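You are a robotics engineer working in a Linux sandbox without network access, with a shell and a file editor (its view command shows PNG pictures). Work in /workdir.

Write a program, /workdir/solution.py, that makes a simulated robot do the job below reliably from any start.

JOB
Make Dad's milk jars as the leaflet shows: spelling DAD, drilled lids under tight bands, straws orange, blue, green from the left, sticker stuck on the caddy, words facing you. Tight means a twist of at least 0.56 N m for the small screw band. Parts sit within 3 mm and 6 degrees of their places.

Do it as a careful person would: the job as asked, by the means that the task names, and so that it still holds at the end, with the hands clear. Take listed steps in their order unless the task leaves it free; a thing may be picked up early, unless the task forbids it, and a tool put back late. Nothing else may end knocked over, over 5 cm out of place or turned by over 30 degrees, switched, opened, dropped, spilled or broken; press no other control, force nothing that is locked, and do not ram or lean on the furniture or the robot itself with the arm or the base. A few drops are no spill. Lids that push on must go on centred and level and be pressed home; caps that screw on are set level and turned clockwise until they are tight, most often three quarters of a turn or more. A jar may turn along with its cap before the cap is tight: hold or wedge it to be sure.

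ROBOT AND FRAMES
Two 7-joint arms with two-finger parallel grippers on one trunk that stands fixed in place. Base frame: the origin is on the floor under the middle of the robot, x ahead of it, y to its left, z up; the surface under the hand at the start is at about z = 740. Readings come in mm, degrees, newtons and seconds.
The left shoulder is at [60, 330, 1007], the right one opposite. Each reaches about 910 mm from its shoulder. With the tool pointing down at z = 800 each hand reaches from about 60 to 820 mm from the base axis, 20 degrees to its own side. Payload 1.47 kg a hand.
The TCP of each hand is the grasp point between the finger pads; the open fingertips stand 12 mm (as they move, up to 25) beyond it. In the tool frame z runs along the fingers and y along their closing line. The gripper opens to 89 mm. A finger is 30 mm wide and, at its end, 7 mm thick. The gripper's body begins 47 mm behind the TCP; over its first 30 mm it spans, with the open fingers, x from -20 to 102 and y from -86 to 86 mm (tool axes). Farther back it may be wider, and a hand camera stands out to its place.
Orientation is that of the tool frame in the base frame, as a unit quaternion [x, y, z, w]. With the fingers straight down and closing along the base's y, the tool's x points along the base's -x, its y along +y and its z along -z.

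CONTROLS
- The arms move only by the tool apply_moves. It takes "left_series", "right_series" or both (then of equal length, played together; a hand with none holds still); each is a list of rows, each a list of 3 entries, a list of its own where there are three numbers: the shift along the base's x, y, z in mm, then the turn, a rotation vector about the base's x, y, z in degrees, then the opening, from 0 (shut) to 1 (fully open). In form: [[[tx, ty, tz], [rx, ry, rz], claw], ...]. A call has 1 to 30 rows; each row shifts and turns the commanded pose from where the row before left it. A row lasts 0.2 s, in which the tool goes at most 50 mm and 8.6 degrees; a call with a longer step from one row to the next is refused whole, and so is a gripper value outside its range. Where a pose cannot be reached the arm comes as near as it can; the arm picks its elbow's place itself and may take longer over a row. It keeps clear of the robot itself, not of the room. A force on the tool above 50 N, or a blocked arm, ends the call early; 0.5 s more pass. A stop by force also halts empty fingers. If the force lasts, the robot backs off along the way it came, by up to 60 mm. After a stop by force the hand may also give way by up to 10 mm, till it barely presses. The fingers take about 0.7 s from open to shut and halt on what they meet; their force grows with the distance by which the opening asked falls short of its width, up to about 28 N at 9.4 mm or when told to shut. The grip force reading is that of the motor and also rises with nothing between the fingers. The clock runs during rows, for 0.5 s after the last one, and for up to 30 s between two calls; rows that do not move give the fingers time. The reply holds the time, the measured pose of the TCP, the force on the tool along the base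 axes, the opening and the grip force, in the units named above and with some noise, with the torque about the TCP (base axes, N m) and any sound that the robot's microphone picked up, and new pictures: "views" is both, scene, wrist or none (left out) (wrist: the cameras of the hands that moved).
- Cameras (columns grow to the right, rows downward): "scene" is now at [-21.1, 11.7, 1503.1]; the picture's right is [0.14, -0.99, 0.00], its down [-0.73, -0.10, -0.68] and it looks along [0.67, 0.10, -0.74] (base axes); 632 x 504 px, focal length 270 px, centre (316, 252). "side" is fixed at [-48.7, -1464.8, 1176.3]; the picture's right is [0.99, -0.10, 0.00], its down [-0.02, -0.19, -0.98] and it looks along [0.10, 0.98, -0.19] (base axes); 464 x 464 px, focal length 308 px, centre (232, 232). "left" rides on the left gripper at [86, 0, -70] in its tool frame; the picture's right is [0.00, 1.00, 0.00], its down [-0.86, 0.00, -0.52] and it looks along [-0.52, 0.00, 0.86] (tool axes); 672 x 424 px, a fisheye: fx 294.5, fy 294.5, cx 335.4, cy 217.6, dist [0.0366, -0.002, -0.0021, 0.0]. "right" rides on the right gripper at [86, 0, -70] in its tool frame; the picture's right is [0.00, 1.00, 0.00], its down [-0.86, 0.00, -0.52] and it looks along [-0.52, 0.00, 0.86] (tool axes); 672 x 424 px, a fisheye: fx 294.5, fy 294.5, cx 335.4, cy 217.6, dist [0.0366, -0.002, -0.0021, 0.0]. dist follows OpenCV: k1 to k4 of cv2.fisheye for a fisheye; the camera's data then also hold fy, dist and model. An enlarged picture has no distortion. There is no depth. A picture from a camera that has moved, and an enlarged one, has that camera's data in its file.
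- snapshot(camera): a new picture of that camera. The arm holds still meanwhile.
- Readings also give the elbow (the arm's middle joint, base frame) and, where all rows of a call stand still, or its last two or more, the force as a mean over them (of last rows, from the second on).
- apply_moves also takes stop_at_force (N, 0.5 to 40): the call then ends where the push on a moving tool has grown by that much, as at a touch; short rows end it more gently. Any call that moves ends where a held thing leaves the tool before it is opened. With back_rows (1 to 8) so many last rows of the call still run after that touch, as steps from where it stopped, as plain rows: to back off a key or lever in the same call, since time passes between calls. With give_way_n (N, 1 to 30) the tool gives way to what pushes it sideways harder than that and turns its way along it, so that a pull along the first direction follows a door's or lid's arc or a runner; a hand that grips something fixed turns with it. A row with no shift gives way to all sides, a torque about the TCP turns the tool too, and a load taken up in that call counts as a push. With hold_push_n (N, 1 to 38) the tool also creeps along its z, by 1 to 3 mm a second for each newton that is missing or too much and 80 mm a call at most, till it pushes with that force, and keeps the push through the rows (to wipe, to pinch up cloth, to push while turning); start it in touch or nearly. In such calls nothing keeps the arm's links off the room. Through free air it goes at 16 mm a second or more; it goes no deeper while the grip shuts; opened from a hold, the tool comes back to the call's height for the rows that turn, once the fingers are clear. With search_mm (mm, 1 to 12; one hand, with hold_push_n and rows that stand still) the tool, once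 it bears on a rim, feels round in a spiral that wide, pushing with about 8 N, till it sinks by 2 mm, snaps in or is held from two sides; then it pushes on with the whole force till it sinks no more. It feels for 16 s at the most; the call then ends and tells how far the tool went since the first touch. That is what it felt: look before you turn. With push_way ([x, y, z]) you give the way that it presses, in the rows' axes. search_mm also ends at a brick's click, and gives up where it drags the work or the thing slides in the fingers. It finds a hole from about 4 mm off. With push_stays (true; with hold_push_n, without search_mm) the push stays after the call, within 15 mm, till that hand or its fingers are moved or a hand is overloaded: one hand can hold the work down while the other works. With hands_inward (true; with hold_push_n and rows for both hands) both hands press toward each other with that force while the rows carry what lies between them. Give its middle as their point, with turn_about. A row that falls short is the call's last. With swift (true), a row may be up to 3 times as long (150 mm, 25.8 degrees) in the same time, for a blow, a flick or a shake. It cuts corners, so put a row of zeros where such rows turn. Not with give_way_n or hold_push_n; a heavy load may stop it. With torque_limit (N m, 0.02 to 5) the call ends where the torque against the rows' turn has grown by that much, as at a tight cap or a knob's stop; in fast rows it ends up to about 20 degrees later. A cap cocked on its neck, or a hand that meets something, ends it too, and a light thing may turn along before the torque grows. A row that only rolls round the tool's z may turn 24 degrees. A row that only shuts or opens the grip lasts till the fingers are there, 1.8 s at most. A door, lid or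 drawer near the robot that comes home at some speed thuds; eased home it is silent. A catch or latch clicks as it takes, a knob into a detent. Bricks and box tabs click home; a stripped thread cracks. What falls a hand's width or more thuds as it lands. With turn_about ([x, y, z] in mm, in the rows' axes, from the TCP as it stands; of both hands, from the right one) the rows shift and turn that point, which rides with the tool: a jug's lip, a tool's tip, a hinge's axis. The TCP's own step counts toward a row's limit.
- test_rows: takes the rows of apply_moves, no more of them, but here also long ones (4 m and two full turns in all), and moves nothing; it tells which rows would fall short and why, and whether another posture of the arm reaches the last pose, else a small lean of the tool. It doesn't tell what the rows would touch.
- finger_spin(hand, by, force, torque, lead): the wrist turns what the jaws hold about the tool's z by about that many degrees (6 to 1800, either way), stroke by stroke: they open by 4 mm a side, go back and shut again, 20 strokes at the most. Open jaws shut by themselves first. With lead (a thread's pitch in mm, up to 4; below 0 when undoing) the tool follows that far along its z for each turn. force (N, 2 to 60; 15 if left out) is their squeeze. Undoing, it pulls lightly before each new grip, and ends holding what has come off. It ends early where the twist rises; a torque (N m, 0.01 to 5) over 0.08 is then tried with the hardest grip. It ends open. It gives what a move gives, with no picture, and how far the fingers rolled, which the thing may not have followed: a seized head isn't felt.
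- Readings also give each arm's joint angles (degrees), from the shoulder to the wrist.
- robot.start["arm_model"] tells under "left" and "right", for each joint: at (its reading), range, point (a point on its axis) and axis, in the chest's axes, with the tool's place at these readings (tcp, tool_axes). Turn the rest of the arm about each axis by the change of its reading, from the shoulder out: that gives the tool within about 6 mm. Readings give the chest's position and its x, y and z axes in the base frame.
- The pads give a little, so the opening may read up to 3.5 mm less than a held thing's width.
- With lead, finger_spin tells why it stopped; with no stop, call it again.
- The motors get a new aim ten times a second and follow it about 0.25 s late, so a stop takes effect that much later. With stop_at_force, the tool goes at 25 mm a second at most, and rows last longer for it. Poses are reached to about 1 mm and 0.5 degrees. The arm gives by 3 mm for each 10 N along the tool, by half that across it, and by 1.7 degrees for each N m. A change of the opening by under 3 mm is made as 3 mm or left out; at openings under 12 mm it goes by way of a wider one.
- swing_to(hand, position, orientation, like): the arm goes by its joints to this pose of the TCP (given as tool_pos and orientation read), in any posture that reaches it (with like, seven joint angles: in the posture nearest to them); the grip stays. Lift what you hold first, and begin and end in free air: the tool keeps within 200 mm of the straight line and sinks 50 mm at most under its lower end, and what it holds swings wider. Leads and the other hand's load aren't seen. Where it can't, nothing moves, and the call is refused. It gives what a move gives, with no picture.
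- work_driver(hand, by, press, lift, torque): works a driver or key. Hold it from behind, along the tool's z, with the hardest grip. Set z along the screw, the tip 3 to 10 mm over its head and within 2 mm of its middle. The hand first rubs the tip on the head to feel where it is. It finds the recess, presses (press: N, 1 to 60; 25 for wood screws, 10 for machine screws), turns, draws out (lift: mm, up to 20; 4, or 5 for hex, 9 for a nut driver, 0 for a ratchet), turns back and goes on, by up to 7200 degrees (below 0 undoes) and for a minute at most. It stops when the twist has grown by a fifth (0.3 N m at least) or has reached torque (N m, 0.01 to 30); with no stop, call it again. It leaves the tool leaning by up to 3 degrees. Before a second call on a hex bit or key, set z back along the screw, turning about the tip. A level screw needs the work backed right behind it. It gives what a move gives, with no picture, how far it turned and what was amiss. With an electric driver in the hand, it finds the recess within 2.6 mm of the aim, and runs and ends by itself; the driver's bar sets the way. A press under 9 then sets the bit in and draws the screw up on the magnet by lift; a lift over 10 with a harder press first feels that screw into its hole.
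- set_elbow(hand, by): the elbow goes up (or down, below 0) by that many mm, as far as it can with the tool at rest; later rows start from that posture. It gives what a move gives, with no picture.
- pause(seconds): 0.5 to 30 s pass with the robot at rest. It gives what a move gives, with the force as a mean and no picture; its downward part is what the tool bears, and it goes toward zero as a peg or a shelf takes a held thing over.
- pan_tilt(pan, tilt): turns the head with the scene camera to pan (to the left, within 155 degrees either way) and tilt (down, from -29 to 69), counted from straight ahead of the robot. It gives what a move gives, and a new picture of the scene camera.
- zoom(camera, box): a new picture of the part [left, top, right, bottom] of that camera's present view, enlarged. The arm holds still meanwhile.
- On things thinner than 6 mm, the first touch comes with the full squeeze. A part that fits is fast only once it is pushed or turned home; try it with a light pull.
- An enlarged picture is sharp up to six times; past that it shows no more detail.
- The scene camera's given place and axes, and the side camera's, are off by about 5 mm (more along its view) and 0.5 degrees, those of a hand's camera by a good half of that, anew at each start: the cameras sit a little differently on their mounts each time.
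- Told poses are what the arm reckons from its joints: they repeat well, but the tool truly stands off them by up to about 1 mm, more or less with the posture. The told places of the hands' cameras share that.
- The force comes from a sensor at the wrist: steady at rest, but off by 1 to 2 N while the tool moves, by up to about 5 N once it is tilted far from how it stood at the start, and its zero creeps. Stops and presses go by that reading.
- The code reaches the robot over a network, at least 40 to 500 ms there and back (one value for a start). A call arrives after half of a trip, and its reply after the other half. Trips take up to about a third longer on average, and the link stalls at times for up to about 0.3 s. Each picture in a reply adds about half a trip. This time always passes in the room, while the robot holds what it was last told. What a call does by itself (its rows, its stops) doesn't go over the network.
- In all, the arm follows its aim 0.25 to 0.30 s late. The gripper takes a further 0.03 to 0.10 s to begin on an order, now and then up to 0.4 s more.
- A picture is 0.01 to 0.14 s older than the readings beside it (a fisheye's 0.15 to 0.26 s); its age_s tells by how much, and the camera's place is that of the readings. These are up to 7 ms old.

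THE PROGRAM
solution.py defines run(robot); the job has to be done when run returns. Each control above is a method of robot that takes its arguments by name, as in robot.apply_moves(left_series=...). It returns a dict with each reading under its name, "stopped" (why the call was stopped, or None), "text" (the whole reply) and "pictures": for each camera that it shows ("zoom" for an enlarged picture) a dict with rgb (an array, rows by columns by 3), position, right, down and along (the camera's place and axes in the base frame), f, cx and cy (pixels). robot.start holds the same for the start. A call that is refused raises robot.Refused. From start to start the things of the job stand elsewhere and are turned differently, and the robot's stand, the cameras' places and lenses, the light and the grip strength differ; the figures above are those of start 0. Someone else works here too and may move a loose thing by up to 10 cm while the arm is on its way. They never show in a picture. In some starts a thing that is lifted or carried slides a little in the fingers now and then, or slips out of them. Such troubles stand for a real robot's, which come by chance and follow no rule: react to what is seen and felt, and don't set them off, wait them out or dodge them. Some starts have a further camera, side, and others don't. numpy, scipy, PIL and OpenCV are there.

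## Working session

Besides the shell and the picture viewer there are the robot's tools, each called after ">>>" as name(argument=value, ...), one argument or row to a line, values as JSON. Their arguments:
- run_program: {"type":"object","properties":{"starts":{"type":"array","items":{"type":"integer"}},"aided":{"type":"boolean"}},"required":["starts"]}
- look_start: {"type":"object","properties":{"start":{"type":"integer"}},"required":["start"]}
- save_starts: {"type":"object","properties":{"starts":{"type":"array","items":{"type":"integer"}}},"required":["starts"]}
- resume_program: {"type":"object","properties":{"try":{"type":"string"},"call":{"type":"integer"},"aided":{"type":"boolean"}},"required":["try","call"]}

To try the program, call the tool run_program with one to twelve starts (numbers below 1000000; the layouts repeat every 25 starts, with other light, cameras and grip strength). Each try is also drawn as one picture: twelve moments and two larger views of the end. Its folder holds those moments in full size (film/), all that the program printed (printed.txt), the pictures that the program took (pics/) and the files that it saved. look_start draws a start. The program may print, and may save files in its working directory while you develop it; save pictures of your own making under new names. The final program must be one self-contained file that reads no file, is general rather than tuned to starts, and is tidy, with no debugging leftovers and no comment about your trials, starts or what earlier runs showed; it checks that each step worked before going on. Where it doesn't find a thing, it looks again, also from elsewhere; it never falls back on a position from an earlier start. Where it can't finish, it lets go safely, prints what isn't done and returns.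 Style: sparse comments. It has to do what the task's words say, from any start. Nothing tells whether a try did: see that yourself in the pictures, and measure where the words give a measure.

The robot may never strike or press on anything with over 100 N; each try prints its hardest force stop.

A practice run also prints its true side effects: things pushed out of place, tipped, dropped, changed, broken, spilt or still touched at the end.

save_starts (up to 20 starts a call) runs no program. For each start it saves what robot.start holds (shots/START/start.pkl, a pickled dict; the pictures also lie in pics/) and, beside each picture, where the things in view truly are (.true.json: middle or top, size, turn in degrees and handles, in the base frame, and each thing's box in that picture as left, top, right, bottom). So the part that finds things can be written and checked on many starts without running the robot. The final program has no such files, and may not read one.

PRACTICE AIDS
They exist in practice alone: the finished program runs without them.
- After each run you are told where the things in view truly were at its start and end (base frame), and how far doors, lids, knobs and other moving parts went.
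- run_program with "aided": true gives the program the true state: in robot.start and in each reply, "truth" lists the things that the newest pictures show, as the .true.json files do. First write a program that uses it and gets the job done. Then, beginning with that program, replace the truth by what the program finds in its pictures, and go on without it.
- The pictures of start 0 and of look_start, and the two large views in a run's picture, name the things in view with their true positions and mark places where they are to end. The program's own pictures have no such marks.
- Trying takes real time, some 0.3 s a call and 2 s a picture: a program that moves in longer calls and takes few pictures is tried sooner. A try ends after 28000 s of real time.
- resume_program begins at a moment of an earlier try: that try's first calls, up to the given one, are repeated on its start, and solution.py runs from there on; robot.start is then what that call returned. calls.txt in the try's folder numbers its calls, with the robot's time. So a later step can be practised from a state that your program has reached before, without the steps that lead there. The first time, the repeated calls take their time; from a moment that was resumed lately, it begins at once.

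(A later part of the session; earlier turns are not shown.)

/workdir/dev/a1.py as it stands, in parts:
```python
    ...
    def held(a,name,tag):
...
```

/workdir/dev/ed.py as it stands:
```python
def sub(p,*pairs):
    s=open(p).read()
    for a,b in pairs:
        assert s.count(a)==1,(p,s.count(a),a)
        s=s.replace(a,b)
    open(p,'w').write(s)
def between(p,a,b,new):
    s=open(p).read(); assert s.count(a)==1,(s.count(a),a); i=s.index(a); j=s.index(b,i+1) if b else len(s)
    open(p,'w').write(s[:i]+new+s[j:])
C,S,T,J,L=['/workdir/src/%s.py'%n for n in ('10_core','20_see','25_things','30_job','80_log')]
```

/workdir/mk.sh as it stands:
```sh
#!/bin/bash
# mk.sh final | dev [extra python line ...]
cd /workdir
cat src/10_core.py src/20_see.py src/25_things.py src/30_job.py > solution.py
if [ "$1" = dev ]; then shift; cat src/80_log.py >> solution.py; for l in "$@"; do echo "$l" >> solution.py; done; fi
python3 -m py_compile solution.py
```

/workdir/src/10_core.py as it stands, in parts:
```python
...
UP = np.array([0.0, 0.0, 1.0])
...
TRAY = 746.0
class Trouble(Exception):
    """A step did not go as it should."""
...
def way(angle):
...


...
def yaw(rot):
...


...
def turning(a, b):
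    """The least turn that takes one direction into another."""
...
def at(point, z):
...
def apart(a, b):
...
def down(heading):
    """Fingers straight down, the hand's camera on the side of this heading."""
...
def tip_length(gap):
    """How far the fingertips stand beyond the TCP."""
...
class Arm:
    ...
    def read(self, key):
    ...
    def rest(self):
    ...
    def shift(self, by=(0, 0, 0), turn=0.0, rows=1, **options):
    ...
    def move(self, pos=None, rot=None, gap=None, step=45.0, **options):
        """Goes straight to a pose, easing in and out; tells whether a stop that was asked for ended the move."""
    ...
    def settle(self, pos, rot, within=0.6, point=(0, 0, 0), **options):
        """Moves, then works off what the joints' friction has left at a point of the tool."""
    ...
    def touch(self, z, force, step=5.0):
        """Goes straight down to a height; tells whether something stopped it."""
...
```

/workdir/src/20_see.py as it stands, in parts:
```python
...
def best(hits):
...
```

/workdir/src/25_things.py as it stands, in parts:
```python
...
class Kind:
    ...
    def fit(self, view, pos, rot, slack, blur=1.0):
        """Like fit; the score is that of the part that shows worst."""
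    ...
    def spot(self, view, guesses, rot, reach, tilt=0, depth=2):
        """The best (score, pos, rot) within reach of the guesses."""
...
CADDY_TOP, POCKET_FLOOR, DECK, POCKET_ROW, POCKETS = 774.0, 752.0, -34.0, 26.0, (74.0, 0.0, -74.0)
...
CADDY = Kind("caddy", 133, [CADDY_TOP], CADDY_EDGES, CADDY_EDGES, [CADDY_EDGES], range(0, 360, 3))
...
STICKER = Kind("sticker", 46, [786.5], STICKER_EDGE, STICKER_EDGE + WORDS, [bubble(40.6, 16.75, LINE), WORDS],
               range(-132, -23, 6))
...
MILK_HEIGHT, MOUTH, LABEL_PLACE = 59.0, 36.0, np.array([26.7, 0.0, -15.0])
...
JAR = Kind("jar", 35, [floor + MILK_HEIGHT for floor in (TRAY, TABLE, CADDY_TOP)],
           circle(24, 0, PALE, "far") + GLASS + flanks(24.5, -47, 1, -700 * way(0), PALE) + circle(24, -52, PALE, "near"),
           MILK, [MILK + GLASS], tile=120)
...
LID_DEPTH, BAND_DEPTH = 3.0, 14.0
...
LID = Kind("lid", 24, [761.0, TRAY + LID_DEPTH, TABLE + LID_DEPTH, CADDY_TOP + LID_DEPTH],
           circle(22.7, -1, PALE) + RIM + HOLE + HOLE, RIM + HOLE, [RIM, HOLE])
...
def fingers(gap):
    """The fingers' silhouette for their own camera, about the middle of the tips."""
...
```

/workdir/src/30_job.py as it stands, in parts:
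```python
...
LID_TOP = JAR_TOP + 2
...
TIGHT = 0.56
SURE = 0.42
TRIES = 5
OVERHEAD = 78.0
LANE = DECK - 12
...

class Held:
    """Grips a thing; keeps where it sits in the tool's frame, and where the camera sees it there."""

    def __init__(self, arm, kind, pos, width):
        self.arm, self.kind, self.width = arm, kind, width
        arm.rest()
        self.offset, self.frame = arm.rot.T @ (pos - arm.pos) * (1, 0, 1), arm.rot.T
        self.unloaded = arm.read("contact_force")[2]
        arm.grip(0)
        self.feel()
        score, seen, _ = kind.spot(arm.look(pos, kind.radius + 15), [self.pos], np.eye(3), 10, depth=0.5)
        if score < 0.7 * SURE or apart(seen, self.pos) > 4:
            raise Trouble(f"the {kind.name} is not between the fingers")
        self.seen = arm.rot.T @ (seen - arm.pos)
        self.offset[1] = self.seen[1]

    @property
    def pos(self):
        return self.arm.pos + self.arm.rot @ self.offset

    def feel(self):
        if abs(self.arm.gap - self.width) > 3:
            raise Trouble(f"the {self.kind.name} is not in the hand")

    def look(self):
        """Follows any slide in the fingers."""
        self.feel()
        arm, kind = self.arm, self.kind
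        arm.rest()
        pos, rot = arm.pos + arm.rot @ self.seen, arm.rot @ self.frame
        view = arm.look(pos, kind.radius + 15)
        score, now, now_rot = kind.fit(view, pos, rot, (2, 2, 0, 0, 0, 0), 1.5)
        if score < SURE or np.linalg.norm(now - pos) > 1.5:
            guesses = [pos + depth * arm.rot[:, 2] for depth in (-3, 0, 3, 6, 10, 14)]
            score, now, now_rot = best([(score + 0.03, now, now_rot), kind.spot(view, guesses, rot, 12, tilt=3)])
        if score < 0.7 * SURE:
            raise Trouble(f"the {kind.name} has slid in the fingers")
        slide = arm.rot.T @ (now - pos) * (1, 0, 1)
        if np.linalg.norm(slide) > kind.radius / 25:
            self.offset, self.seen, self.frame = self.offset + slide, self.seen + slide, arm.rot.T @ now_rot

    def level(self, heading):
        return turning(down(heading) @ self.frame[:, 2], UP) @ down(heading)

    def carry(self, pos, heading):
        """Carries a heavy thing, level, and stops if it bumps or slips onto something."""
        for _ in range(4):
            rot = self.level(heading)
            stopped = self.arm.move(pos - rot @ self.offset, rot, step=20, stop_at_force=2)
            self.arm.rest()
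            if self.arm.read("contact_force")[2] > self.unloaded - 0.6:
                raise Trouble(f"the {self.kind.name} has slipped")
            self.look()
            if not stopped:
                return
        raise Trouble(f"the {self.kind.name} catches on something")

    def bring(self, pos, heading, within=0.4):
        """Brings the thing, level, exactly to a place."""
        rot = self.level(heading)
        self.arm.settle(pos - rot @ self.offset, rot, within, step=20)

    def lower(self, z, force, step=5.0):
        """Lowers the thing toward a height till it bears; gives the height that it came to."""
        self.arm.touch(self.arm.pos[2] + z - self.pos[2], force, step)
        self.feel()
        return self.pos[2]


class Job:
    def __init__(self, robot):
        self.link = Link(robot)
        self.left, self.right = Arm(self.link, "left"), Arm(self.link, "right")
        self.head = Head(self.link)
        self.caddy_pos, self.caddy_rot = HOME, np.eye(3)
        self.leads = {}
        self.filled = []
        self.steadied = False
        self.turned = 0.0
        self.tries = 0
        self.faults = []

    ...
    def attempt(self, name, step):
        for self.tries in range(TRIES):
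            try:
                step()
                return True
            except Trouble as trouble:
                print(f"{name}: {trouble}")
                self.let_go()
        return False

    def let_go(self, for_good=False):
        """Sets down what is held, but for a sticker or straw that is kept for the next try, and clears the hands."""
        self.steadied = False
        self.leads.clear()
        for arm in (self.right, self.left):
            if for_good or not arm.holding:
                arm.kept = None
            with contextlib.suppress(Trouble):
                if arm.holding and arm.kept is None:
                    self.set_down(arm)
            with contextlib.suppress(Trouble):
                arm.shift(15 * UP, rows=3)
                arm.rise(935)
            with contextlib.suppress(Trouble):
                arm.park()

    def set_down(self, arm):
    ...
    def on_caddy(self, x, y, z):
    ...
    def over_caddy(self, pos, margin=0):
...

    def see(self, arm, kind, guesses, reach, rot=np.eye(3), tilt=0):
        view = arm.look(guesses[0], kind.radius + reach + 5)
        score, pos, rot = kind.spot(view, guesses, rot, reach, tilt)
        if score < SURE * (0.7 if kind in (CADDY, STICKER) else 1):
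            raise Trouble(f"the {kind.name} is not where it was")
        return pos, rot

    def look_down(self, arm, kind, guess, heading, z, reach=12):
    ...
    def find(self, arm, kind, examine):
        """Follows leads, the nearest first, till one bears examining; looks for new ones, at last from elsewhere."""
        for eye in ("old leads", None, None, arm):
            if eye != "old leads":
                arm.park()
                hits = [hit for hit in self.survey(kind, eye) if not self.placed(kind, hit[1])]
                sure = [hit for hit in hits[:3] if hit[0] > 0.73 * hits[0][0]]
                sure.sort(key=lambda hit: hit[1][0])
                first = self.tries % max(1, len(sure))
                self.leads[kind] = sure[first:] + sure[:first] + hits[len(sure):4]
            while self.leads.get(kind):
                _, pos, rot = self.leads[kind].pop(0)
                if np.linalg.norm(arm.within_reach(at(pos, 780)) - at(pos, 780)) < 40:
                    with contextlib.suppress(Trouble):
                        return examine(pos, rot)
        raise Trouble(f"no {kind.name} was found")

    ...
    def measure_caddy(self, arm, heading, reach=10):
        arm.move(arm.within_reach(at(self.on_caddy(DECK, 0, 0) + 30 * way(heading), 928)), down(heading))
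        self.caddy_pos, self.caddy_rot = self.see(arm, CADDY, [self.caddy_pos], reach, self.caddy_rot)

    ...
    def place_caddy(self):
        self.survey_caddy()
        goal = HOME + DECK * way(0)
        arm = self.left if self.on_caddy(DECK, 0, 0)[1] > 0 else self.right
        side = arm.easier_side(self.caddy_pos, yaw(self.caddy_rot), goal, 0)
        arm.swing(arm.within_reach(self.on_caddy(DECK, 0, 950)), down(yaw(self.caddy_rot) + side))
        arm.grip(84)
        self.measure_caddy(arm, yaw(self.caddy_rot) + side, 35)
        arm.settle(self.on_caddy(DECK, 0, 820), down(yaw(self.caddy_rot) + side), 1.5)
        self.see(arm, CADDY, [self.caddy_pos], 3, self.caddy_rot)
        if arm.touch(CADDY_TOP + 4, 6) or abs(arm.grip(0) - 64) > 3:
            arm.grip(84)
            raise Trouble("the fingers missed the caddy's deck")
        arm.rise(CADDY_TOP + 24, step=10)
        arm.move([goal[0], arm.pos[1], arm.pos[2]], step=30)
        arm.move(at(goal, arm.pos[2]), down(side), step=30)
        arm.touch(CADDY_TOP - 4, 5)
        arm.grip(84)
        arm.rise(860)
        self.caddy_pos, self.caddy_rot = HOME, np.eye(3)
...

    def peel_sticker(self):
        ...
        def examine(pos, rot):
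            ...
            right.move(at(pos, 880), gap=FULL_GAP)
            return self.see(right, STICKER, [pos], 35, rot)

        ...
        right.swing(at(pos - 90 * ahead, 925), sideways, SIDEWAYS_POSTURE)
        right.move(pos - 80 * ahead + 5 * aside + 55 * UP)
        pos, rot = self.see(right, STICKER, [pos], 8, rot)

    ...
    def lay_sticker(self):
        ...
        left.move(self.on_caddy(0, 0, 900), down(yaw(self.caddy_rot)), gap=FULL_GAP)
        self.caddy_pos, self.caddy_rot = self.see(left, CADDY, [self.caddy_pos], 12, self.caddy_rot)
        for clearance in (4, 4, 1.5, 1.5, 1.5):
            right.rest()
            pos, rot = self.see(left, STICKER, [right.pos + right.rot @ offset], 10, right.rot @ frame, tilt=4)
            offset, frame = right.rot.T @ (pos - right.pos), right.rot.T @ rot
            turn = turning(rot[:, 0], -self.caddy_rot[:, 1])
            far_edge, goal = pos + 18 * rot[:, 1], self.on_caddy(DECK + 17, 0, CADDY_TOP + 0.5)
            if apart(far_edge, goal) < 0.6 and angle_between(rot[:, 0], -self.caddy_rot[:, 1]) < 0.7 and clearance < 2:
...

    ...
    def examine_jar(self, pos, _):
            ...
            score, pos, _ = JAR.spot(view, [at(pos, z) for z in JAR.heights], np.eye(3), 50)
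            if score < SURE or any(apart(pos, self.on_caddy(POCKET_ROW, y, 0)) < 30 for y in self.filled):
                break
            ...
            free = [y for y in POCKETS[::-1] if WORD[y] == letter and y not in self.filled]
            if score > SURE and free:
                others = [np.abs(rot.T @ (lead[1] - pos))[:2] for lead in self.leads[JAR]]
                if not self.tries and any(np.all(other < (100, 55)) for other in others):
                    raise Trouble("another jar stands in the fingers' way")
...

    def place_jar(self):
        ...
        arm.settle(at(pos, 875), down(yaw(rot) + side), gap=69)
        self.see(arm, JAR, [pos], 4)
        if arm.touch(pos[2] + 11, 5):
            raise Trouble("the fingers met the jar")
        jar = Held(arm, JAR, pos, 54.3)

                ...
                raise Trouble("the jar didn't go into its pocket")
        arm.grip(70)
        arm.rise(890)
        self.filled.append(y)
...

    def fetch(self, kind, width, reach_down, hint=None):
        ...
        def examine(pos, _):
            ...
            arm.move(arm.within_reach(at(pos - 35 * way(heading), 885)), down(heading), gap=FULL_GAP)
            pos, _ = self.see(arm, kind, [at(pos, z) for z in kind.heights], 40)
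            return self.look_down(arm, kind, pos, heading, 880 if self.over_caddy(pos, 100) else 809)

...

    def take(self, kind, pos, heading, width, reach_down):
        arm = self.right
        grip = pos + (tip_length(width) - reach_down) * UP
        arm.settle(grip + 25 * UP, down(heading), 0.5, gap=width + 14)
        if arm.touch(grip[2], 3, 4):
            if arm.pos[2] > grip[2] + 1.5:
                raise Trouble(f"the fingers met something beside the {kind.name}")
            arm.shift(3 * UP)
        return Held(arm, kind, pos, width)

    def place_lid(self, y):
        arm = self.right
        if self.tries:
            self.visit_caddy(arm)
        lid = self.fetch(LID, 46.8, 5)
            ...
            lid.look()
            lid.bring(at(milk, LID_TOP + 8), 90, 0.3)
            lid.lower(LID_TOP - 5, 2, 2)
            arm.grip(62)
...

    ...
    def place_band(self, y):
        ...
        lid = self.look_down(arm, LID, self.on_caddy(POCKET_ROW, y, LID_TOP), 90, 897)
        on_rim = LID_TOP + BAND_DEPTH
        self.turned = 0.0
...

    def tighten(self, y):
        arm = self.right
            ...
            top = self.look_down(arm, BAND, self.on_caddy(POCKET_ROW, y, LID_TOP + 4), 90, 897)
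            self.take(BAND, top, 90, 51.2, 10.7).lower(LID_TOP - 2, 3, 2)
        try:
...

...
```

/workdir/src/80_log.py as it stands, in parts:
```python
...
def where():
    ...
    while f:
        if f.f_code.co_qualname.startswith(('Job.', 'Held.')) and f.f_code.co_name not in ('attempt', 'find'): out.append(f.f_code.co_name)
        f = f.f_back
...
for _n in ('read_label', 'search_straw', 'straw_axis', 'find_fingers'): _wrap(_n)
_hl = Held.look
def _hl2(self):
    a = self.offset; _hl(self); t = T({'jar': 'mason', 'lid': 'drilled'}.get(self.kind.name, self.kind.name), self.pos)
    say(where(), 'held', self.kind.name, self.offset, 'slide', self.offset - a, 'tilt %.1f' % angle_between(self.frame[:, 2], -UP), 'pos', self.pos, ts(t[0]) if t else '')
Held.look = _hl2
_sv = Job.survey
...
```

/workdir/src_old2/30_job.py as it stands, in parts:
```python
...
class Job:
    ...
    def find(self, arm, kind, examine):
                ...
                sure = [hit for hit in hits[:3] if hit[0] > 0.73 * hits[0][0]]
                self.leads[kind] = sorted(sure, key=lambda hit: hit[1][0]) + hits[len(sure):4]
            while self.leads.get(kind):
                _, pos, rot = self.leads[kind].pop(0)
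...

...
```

View /workdir/pics/m.png

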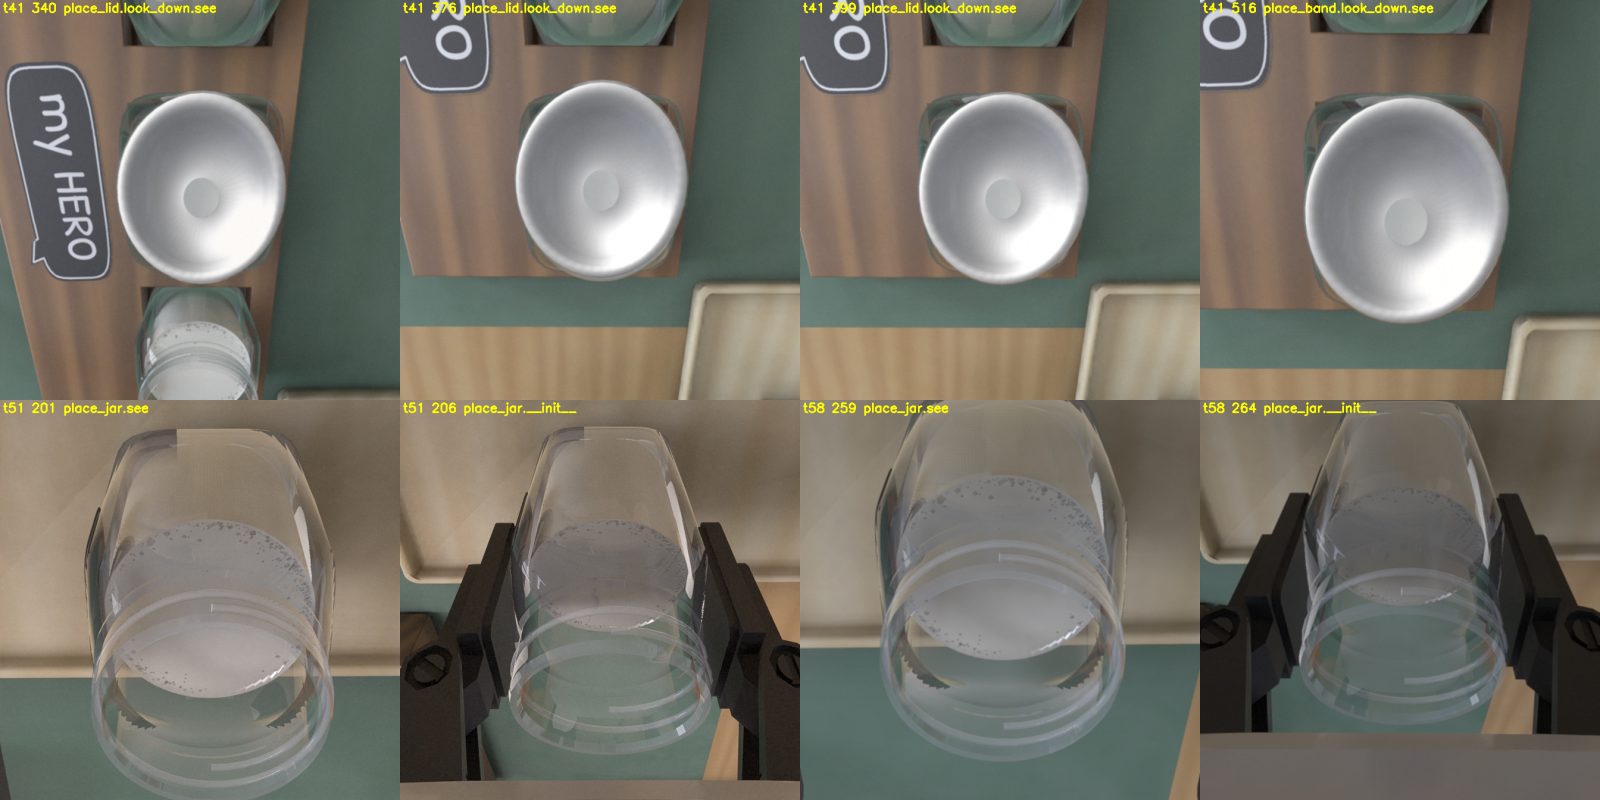

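```bash
cd /workdir && python3 - <<'E'
exec(open('/workdir/dev/ed.py').read())
between(J,'class Held:','class Job:','''class Held:
    """Grips a thing and keeps where it sits in the tool's frame."""

    def __init__(self, arm, kind, pos, width):
        self.arm, self.kind, self.width = arm, kind, width
        arm.rest()
        self.offset, self.frame = arm.rot.T @ (pos - arm.pos) * (1, 0, 1), arm.rot.T
        self.unloaded = arm.read("contact_force")[2]
        arm.grip(0)
        self.feel()

    @property
    def pos(self):
        return self.arm.pos + self.arm.rot @ self.offset

    def feel(self):
        if abs(self.arm.gap - self.width) > 3:
            raise Trouble(f"the {self.kind.name} is not in the hand")

    def level(self, heading):
        return turning(down(heading) @ self.frame[:, 2], UP) @ down(heading)

    def bring(self, pos, heading, within=0.3):
        """Brings the thing, level, exactly to a place."""
        rot = self.level(heading)
        self.arm.settle(pos - rot @ self.offset, rot, within, step=20)

    def lower(self, z, force):
        """Lowers the thing toward a height till it bears; gives the height that it came to."""
        self.arm.touch(self.arm.pos[2] + z - self.pos[2], force, 2)
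        self.feel()
        return self.pos[2]

    def seat(self, mouth, heading, depth, spacing):
        """Lowers the thing this deep past a rim; where it meets the rim, it tries again a little aside."""
        for miss in range(24):
            if miss % 6 == 0:
                self.bring(mouth + 8 * UP, heading, 2)
                self.look()
            self.bring(mouth + 3 * UP + spacing * np.sqrt(miss + (miss > 0)) * way(137.5 * miss), heading)
            if self.lower(mouth[2] - depth - 6, 3) < mouth[2] - 0.65 * depth:
                return
            self.arm.shift(3 * UP)
        raise Trouble(f"the {self.kind.name} doesn't go into its place")


class HeldJar(Held):
    """A jar hangs upright from the fingers, and can only slide down in them."""

    def look(self):
        self.feel()
        view = self.arm.look(self.pos, 50)
        score, now, _ = best(JAR.fit(view, self.pos - depth * UP, np.eye(3), (0.3, 0.3, 2, 0, 0, 0), 1.5)
                             for depth in range(-3, 16, 3))
        if score > FAINT and abs(now[2] - self.pos[2]) > 2:
            self.offset[2] += self.pos[2] - now[2]

    def weigh(self):
        self.arm.rest()
        if self.arm.read("contact_force")[2] > self.unloaded - 0.6:
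            raise Trouble("the jar has slipped")

    def carry(self, pos, heading):
        """Stops if the jar bumps or slips onto something."""
        self.weigh()
        for _ in range(5):
            stopped = self.arm.move(pos - down(heading) @ self.offset, down(heading), step=20, stop_at_force=2)
            self.weigh()
            self.look()
            if not stopped:
                return
        raise Trouble("the jar catches on something")


class HeldRing(Held):
    """A lid or a band may shift and tilt in the fingers."""

    def __init__(self, arm, kind, pos, width):
        super().__init__(arm, kind, pos, width)
        score, seen, _ = kind.spot(arm.look(pos, kind.radius + 15), [self.pos], np.eye(3), 10, depth=0.5)
        if score < FAINT or apart(seen, self.pos) > 4:
            raise Trouble(f"the {kind.name} is not between the fingers")
        self.seen = arm.rot.T @ (seen - arm.pos)
        self.offset[1] = self.seen[1]

    def look(self):
        self.feel()
        arm, kind = self.arm, self.kind
        arm.rest()
        pos, rot = arm.pos + arm.rot @ self.seen, arm.rot @ self.frame
        view = arm.look(pos, kind.radius + 15)
        score, now, now_rot = kind.fit(view, pos, rot, (2, 2, 0, 0, 0, 0), 1.5)
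        if score < SURE or np.linalg.norm(now - pos) > 1.5:
            guesses = [pos + depth * arm.rot[:, 2] for depth in (-3, 0, 3, 6, 10)]
            score, now, now_rot = best([(score + 0.03, now, now_rot), kind.spot(view, guesses, rot, 12, tilt=3)])
        if score < FAINT:
            raise Trouble(f"the {kind.name} has slid in the fingers")
        slide = arm.rot.T @ (now - pos) * (1, 0, 1)
        if np.linalg.norm(slide) > 1.5:
            self.offset, self.seen, self.frame = self.offset + slide, self.seen + slide, arm.rot.T @ now_rot


''')
sub(J,
('SURE = 0.42\n','CLEAR, SURE, FAINT = 0.55, 0.42, 0.25\n'),
('''        self.leads = {}
        self.filled''','''        self.leads = {}
        self.held = None
        self.filled'''),
('''        for self.tries in range(TRIES):
            try:
''','''        for self.tries in range(TRIES):
            self.held = None
            try:
'''),
('''                if arm.holding and arm.kept is None:
                    self.set_down(arm)
''','''                if arm.holding and arm.kept is None:
                    self.set_down(arm)
            if self.held and self.held.arm is arm:
                self.leads[self.held.kind] = [(1.0, self.held.pos, np.eye(3))]
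'''),
('''    def see(self, arm, kind, guesses, reach, rot=np.eye(3), tilt=0):
        view = arm.look(guesses[0], kind.radius + reach + 5)
        score, pos, rot = kind.spot(view, guesses, rot, reach, tilt)
        if score < SURE * (0.7 if kind in (CADDY, STICKER) else 1):
            raise Trouble(f"the {kind.name} is not where it was")
        return pos, rot
''','''    def see(self, arm, kind, guesses, reach, rot=np.eye(3), tilt=0, least=FAINT):
        view = arm.look(guesses[0], kind.radius + reach + 5)
        score, pos, rot = kind.spot(view, guesses, rot, reach, tilt)
        if score < least:
            raise Trouble(f"the {kind.name} is not where it was")
        return pos, rot

    def confirm(self, arm, kind, pos, rot=np.eye(3), least=FAINT):
        """Measures a thing again, which must not have moved far."""
        now, rot = self.see(arm, kind, [pos], 10, rot, least=least)
        if apart(now, pos) > 6:
            raise Trouble(f"the {kind.name} has moved")
        return now, rot

    def confirm_caddy(self, arm, least=CLEAR):
        self.caddy_pos, self.caddy_rot = self.confirm(arm, CADDY, self.caddy_pos, self.caddy_rot, least)
'''),
('''                sure.sort(key=lambda hit: hit[1][0])
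                first = self.tries % max(1, len(sure))
                self.leads[kind] = sure[first:] + sure[:first] + hits[len(sure):4]
''','''                self.leads[kind] = sorted(sure, key=lambda hit: hit[1][0]) + hits[len(sure):4]
'''),
('''self.see(arm, CADDY, [self.caddy_pos], reach, self.caddy_rot)''','''self.see(arm, CADDY, [self.caddy_pos], reach, self.caddy_rot, least=SURE)'''),
('''        self.see(arm, CADDY, [self.caddy_pos], 3, self.caddy_rot)
''','''        self.confirm_caddy(arm)
'''),
('return self.see(right, STICKER, [pos], 35, rot)','return self.see(right, STICKER, [pos], 35, rot, least=SURE)'),
('''55 * UP)
        pos, rot = self.see(right, STICKER, [pos], 8, rot)''','''55 * UP)
        pos, rot = self.confirm(right, STICKER, pos, rot)'''),
('''        pos, rot = self.see(right, STICKER, [pos], 8, rot)''','''        pos, rot = self.confirm(right, STICKER, pos, rot)'''),
('''        self.caddy_pos, self.caddy_rot = self.see(left, CADDY, [self.caddy_pos], 12, self.caddy_rot)
        for clearance''','''        self.confirm_caddy(left)
        for clearance'''),
('''right.rot @ frame, tilt=4)''','''right.rot @ frame, 4, SURE)'''),
('DECK + 17,','DECK + 18.6,'),
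('''        self.caddy_pos, self.caddy_rot = self.see(left, CADDY, [self.caddy_pos], 12, self.caddy_rot)
        place =''','''        self.confirm_caddy(left)
        place ='''),
('if score < SURE or any(apart(pos, self.on_caddy(POCKET_ROW, y, 0)) < 30','if score < 0.9 * SURE or any(apart(pos, self.on_caddy(POCKET_ROW, y, 0)) < 30'),
('if score > SURE and free:','if score > CLEAR and free:'),
('if not self.tries and any(np.all','if self.tries < 2 and any(np.all'),
('''        self.see(arm, JAR, [pos], 4)
''','''        self.confirm(arm, JAR, pos)
'''),
('''[at(pos, z) for z in kind.heights], 40)''','''[at(pos, z) for z in kind.heights], 40, least=SURE)'''),
)
between(J,'        jar = Held(arm, JAR, pos, 54.3)','        arm.grip(70)\n','''        jar = self.held = HeldJar(arm, JAR, pos, 54.3)

        # The jar goes low over the table and the deck, so that a slip does no harm.
        low, hover = max(pos[2], TRAY + MILK_HEIGHT + 8) + 10, CADDY_TOP + MILK_HEIGHT + 8
        beside, before = self.on_caddy(LANE, 190, hover), self.on_caddy(LANE, y, hover)
        clear = np.array([min(pos[0], 440.0), max(pos[1], beside[1]), 0])
        if any(self.over_caddy(point, 36) for point in np.linspace(pos, clear, 20)):
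            low = max(low, hover)
        jar.bring(at(pos, low), yaw(rot) + side, 2)
        if not self.over_caddy(pos):
            jar.carry(at(clear, low), yaw(rot) + side)
            jar.carry(at(beside, low), front + side)
            jar.carry(beside, front + side)
        jar.carry(before, front + side)
        try:
            self.confirm_caddy(arm, SURE)
            heading = yaw(self.caddy_rot) + 180 + side
            jar.carry(self.on_caddy(POCKET_ROW, y, hover), heading)
            jar.seat(self.on_caddy(POCKET_ROW, y, CADDY_TOP + MILK_HEIGHT), heading, CADDY_TOP - POCKET_FLOOR, 0.8)
        except Trouble:
            for point in (at(jar.pos, hover), before, beside):
                jar.carry(point, front + side)
            raise
''')
between(J,'    def take(self, kind','    def place_lid','''    def take(self, kind, pos, heading, width, reach_down):
        """For a lid that lies flat on something, the fingertips feel their way down to that."""
        arm = self.right
        flat = kind is LID and pos[2] in LID.heights[1:]
        grip = pos + (tip_length(width + 14) - LID_DEPTH if flat else tip_length(width) - reach_down) * UP
        arm.settle(grip + 25 * UP, down(heading), 0.5, gap=width + 14)
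        if arm.touch(grip[2] - 5 * flat, 3, 2 if flat else 4):
            if arm.pos[2] > grip[2] + 2:
                raise Trouble(f"the fingers met something beside the {kind.name}")
            arm.shift(2.6 * UP)
        self.held = HeldRing(arm, kind, pos, width)
        return self.held

''')
sub(J,
('lid.bring(at(milk, LID_TOP + 8), 90, 0.3)','lid.bring(at(milk, LID_TOP + 8), 90)'),
('lid.lower(LID_TOP - 5, 2, 2)','lid.lower(LID_TOP - 5, 2)'),
('.lower(LID_TOP - 2, 3, 2)','.lower(LID_TOP - 2, 3)'),
('if score < 0.7 * SURE:\n                raise Trouble("the lid\'s hole','if score < FAINT:\n                raise Trouble("the lid\'s hole'),
)
between(J,'        on_rim = LID_TOP + BAND_DEPTH','    def tighten','''        band.seat(at(lid, LID_TOP + BAND_DEPTH), 90, 7.5, 0.4)
        self.turned = 0.0

''')
sub(L,
("('Job.', 'Held.')","('Job.', 'Held')"),
('''_hl = Held.look
def _hl2(self):
    a = self.offset; _hl(self);''','''_hls = {c: c.look for c in (HeldJar, HeldRing)}
def _hl2(self):
    a = self.offset.copy(); _hls[type(self)](self);'''),
('Held.look = _hl2','HeldJar.look = HeldRing.look = _hl2'),
)
E
./mk.sh dev; sed -n '/def let_go/,/# ---.*finding/p' src/30_job.py; sed -n '/def place_lid/,/def steady/p' src/30_job.py
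```

```text
    def let_go(self, for_good=False):
        """Sets down what is held, but for a sticker or straw that is kept for the next try, and clears the hands."""
        self.steadied = False
        self.leads.clear()
        for arm in (self.right, self.left):
            if for_good or not arm.holding:
                arm.kept = None
            with contextlib.suppress(Trouble):
                if arm.holding and arm.kept is None:
                    self.set_down(arm)
            if self.held and self.held.arm is arm:
                self.leads[self.held.kind] = [(1.0, self.held.pos, np.eye(3))]
            with contextlib.suppress(Trouble):
                arm.shift(15 * UP, rows=3)
                arm.rise(935)
            with contextlib.suppress(Trouble):
                arm.park()

    def set_down(self, arm):
        if arm is self.right and arm.gap < 58 and self.over_caddy(arm.pos, 40):
            arm.rise(897)
            arm.move(self.on_caddy(DECK, -200, 897), step=30)
        arm.touch(TABLE + 15, 3)
        arm.grip(arm.gap + 16)

    # ------------------------------------------------------------ finding things
    def place_lid(self, y):
        arm = self.right
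        if self.tries:
            self.visit_caddy(arm)
        lid = self.fetch(LID, 46.8, 5)
        milk = self.look_down(arm, JAR_FROM_ABOVE, self.on_caddy(POCKET_ROW, y, POCKET_FLOOR + MILK_HEIGHT), 90, 897)
        for _ in range(3):
            lid.look()
            lid.bring(at(milk, LID_TOP + 8), 90)
            lid.lower(LID_TOP - 5, 2)
            arm.grip(62)
            arm.rise(890)
            pos = self.look_down(arm, LID, at(milk, LID_TOP), 90, 897, 20)
            if apart(pos, milk) < 1.1:
                return
            lid = self.take(LID, at(pos, LID_TOP), 90, 46.8, 4)
            arm.rise(arm.pos[2] + 10, step=5)
        raise Trouble("the lid doesn't sit on the middle of its jar")

    def steady_caddy(self):
```

```bash
cd /workdir && cat mk.sh && wc -l src/*.py && cat src/10_core.py
```

```text
#!/bin/bash
# mk.sh final | dev [extra python line ...]
cd /workdir
cat src/10_core.py src/20_see.py src/25_things.py src/30_job.py > solution.py
if [ "$1" = dev ]; then shift; cat src/80_log.py >> solution.py; for l in "$@"; do echo "$l" >> solution.py; done; fi
python3 -m py_compile solution.py
  323 src/10_core.py
  172 src/20_see.py
  170 src/25_things.py
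  705 src/30_job.py
   90 src/80_log.py
 1460 total
"""Makes Dad's milk jars: caddy, sticker, jars, lids, bands and straws, in the leaflet's order."""
import contextlib
import functools
import re

import cv2
import numpy as np
from scipy.spatial.transform import Rotation

UP = np.array([0.0, 0.0, 1.0])
FULL_GAP = 88.8
TABLE = 740.0
TRAY = 746.0


class Trouble(Exception):
    """A step did not go as it should."""


# ---------------------------------------------------------------- geometry

def rz(angle):
    return Rotation.from_euler("z", angle, degrees=True).as_matrix()


def ry(angle):
    return Rotation.from_euler("y", angle, degrees=True).as_matrix()


def wrap(angle):
    return (angle + 180.0) % 360.0 - 180.0


def way(angle):
    return rz(angle)[:, 0]


def azimuth(vector):
    return float(np.degrees(np.arctan2(vector[1], vector[0])))


def yaw(rot):
    return azimuth(rot[:, 0])


def unit(vector):
    return vector / np.linalg.norm(vector)


def angle_between(a, b):
    return float(np.degrees(np.arctan2(np.linalg.norm(np.cross(a, b)), a @ b)))


def turning(a, b):
    """The least turn that takes one direction into another."""
    return Rotation.align_vectors([b], [a])[0].as_matrix()


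def at(point, z):
    return np.array([point[0], point[1], z], float)


def apart(a, b):
    return float(np.hypot(a[0] - b[0], a[1] - b[1]))


def down(heading):
    """Fingers straight down, the hand's camera on the side of this heading."""
    return rz(heading) @ np.diag([1.0, -1.0, -1.0])


def leaning(toward, lean, roll):
    """Fingers leaning toward a heading; roll 0 has the camera on top, 90 on the left."""
    return rz(toward) @ ry(-lean) @ down(roll)


def tip_length(gap):
    """How far the fingertips stand beyond the TCP."""
    return np.sqrt(55.0 ** 2 - (gap / 2 - 8.935) ** 2) - 30.04


# ---------------------------------------------------------------- cameras

class View:
    """A picture with the camera that took it."""

    def __init__(self, picture):
        self.image = cv2.GaussianBlur(np.log(picture["rgb"].astype(np.float32) + 12), (0, 0), 0.8)
        self.origin = np.array(picture["position"], float)
        self.axes = np.array([picture[key] for key in ("right", "down", "along")], float).T
        self.f = picture["f"]
        self.centre = np.array([picture["cx"], picture["cy"]])
        self.dist = picture["dist"] if picture.get("model") == "fisheye" else None

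    def project(self, points):
        local = (np.asarray(points, float) - self.origin) @ self.axes
        flat, depth = local[..., :2], local[..., 2:]
        if self.dist is None:
            return self.centre + self.f * flat / np.maximum(depth, 1e-3)
        radius = np.linalg.norm(flat, axis=-1, keepdims=True) + 1e-9
        angle = np.arctan2(radius, depth)
        bent = angle * (1 + sum(k * angle ** (2 * i + 2) for i, k in enumerate(self.dist)))
        return self.centre + self.f * flat * bent / radius

    def sample(self, pixels):
        """Log colours at rows of pixels; not a number outside the picture."""
        return cv2.remap(self.image, pixels.astype(np.float32), None, cv2.INTER_LINEAR, borderValue=(np.nan,) * 3)

    def pixel_size(self, point):
        return float(np.linalg.norm(point - self.origin) / self.f)

    def box(self, middle, radius):
        """The part of the picture that shows a ball of this radius."""
        x, y = self.project(middle)
        half = radius / self.pixel_size(middle)
        height, width = self.image.shape[:2]
        x, y = np.clip(x, 10, width - 10), np.clip(y, 10, height - 10)
        return [float(v) for v in (max(0, x - half), max(0, y - half), min(width, x + half), min(height, y + half))]


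# ---------------------------------------------------------------- the robot

class Link:
    """Calls the robot and keeps its newest readings."""

    def __init__(self, robot):
        self.robot = robot
        self.state = robot.start

    def call(self, control, **arguments):
        try:
            reply = getattr(self.robot, control)(**arguments)
        except self.robot.Refused as refusal:
            raise Trouble(f"{control} was refused: {refusal}")
        if "left_tool_pos" in reply:
            self.state = reply
        return reply

    def picture(self, camera, box=None):
        if box is None:
            return View(self.call("snapshot", camera=camera)["pictures"][camera])
        return View(self.call("zoom", camera=camera, box=box)["pictures"]["zoom"])


class Head:
    def __init__(self, link):
        self.link = link
        self.whole = View(link.call("pan_tilt", pan=0, tilt=50)["pictures"]["scene"])

    def look(self, middle, radius):
        return self.link.picture("scene", self.whole.box(middle, radius))


class Arm:
    def __init__(self, link, name):
        self.link, self.name = link, name
        self.sign = 1 if name == "left" else -1
        self.shoulder = np.array([60.0, 330.0 * self.sign, 1007.0])
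        self.opening = min(self.gap, FULL_GAP)
        self.kept = None
        self.arrive()
        self.lens = link.picture(name)
        self.lens.origin = self.rot.T @ (self.lens.origin - self.pos)
        self.lens.axes = self.rot.T @ self.lens.axes
        self.lens_error = np.zeros(3)

    def read(self, key):
        return np.array(self.link.state[f"{self.name}_{key}"], float)

    @property
    def gap(self):
        return float(self.read("finger_gap"))

    @property
    def holding(self):
        return self.opening == 0 and self.gap > 0.2

    def near(self, pos, rot, distance, angle):
        turn = np.degrees(Rotation.from_matrix(rot @ self.rot.T).magnitude())
        return np.linalg.norm(pos - self.pos) < distance and turn < angle

    def arrive(self, *aim):
        """Takes the pose from the readings. They waver after a move, so an aim that they bear out tells more."""
        self.pos, self.rot = self.read("tool_pos"), Rotation.from_quat(self.read("orientation")).as_matrix()
        self.rested = False
        if aim and self.near(*aim, 2, 1):
            self.pos, self.rot = aim

    def rest(self):
        if not self.rested:
            self.link.call("pause", seconds=0.5)
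            self.arrive()
            self.rested = True

    def bearing(self, point):
        return azimuth(point - self.shoulder)

    def easier_side(self, start, start_yaw, goal, goal_yaw):
        """The heading, as counted from a thing's own, that turns the wrist least when the thing is carried."""
        def cost(side):
            first, last = wrap(start_yaw + side - self.bearing(start)), wrap(goal_yaw + side - self.bearing(goal))
            return abs(first - last) + 1000 * (max(abs(first), abs(last)) > 155)

        return min((90, -90), key=cost)

    def within_reach(self, point):
        """The point, drawn toward the shoulder as far as a hand that points down needs it."""
        out = at(point - self.shoulder, 0)
        limit = 68.0 + np.sqrt(648.0 ** 2 - (point[2] - 760.0) ** 2)
        return point - out * max(0.0, 1 - limit / np.linalg.norm(out))

    def look(self, middle=None, radius=None):
        self.rest()
        box = None if middle is None else self.lens.box(self.rot.T @ (middle - self.pos), radius)
        view = self.link.picture(self.name, box)
        view.origin += self.rot @ self.lens_error
        return view

    def play(self, shifts, turns, **options):
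        """Runs rows; tells whether they were stopped."""
        rows = [[list(map(float, s)), list(map(float, t)), self.opening / FULL_GAP] for s, t in zip(shifts, turns)]
        for first in range(0, len(rows), 30):
            if self.link.call("apply_moves", **{f"{self.name}_series": rows[first:first + 30]}, **options)["stopped"]:
                self.arrive()
                return True
        rot = self.rot
        for turn in Rotation.from_rotvec(turns, degrees=True).as_matrix():
            rot = turn @ rot
        self.arrive(self.pos + np.sum(shifts, axis=0), rot)
        return False

    def shift(self, by=(0, 0, 0), turn=0.0, rows=1, **options):
        return self.play([np.array(by) / rows] * rows, [UP * turn / rows] * rows, **options)

    def grip(self, gap):
        self.opening = float(np.clip(gap, 0, FULL_GAP))
        self.shift()
        return self.gap

    def move(self, pos=None, rot=None, gap=None, step=45.0, **options):
        """Goes straight to a pose, easing in and out; tells whether a stop that was asked for ended the move."""
        pos = self.pos if pos is None else np.asarray(pos, float)
        rot = self.rot if rot is None else rot
        self.opening = self.opening if gap is None else gap
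        change = rot @ self.rot.T
        spin = np.degrees(np.arctan2(change[1, 0] - change[0, 1], change[0, 0] + change[1, 1]))
        wrist = self.read("joint angles")[6] + self.sign * (spin - self.bearing(pos) + self.bearing(self.pos))
        if abs(spin) > 45 and abs(wrist) > 180:
            spin -= 360 * np.sign(spin)
        tilt = Rotation.from_matrix(rz(-spin) @ change).as_rotvec()
        rows = max(np.linalg.norm(pos - self.pos) / step, (abs(spin) + np.degrees(np.linalg.norm(tilt))) / 8)
        share = np.linspace(0, 1, max(1, int(np.ceil(rows * 1.5))) + 1)
        share = share * share * (3 - 2 * share)
        path = Rotation.from_rotvec(np.outer(share, UP * np.radians(spin))) * Rotation.from_rotvec(np.outer(share, tilt))
        turns = (path[1:] * path[:-1].inv()).as_rotvec(degrees=True)
        if self.play(np.outer(np.diff(share), pos - self.pos), turns, **options):
            if "stop_at_force" in options:
                return True
            raise Trouble(f"the {self.name} hand was stopped: {self.link.state['stopped']}")
        if not options and not self.near(pos, rot, 2, 1):
            self.rest()
            if 2 < np.linalg.norm(pos - self.pos) < 25:
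                self.shift(pos - self.pos)
        self.check_pose(pos, rot)
        return False

    def check_pose(self, pos, rot):
        if not self.near(pos, rot, 6, 4):
            raise Trouble(f"the {self.name} hand did not reach {np.round(pos)}")

    def settle(self, pos, rot, within=0.6, point=(0, 0, 0), **options):
        """Moves, then works off what the joints' friction has left at a point of the tool."""
        self.move(pos, rot, **options)
        for _ in range(3):
            self.rest()
            error = pos - self.pos + (rot - self.rot) @ point
            if np.linalg.norm(error * (1, 1, 0.5)) < within:
                break
            self.shift(error)

    def touch(self, z, force, step=5.0):
        """Goes straight down to a height; tells whether something stopped it."""
        return self.move(at(self.pos, z), step=step, stop_at_force=force)

    def rise(self, z, step=45.0):
        if z > self.pos[2]:
            self.move(at(self.pos, z), step=step)

    def press(self, force, slant, **options):
        """Pushes down; the slant toward the shoulder offsets the sideways give of the arm."""
        push_way = -slant * way(self.bearing(self.pos)) - UP
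        self.shift(rows=8, hold_push_n=force, push_way=push_way.tolist(), **options)

    def let_up(self):
        """Ends a push, under which the arm has given way."""
        self.shift(22 * UP, rows=3)
        self.rest()

    def spin(self, by, torque):
        """Screws what is between the fingers; gives how far they rolled and the twist that stopped them."""
        reply = self.link.call("finger_spin", hand=self.name, by=by, force=20, torque=torque, lead=4 if by > 0 else -4)
        self.opening = self.gap
        self.arrive()
        rolled = re.search(r"fingers rolled: -?([\d.]+)", reply["text"])
        slipped = re.search(r"at about ([\d.]+) N m", reply["text"])
        twist = float(slipped[1]) if slipped else torque * ("torque asked for" in reply["text"])
        return float(rolled[1]) if rolled else 0.0, twist

    def swing(self, pos, rot, like=None):
        """Goes by the joints to a pose, in the arm's plain posture unless another is given."""
        bearing = self.bearing(pos)
        like = like or [-self.sign * bearing, 10.0, 0.0, 110.0, 0.0, 60.0, self.sign * wrap(yaw(rot) - bearing)]
        self.link.call("swing_to", hand=self.name, position=pos.tolist(), like=like,
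                       orientation=Rotation.from_matrix(rot).as_quat().tolist())
        self.arrive(pos, rot)
        self.check_pose(pos, rot)

    def park(self):
        place = np.array([300.0, 500.0 * self.sign, 1000.0])
        if self.kept is not None:
            self.move([450.0, 280.0 * self.sign, self.pos[2]], step=30)
        elif np.linalg.norm(place - self.pos) > 6:
            self.swing(place, down(90 * self.sign))
```

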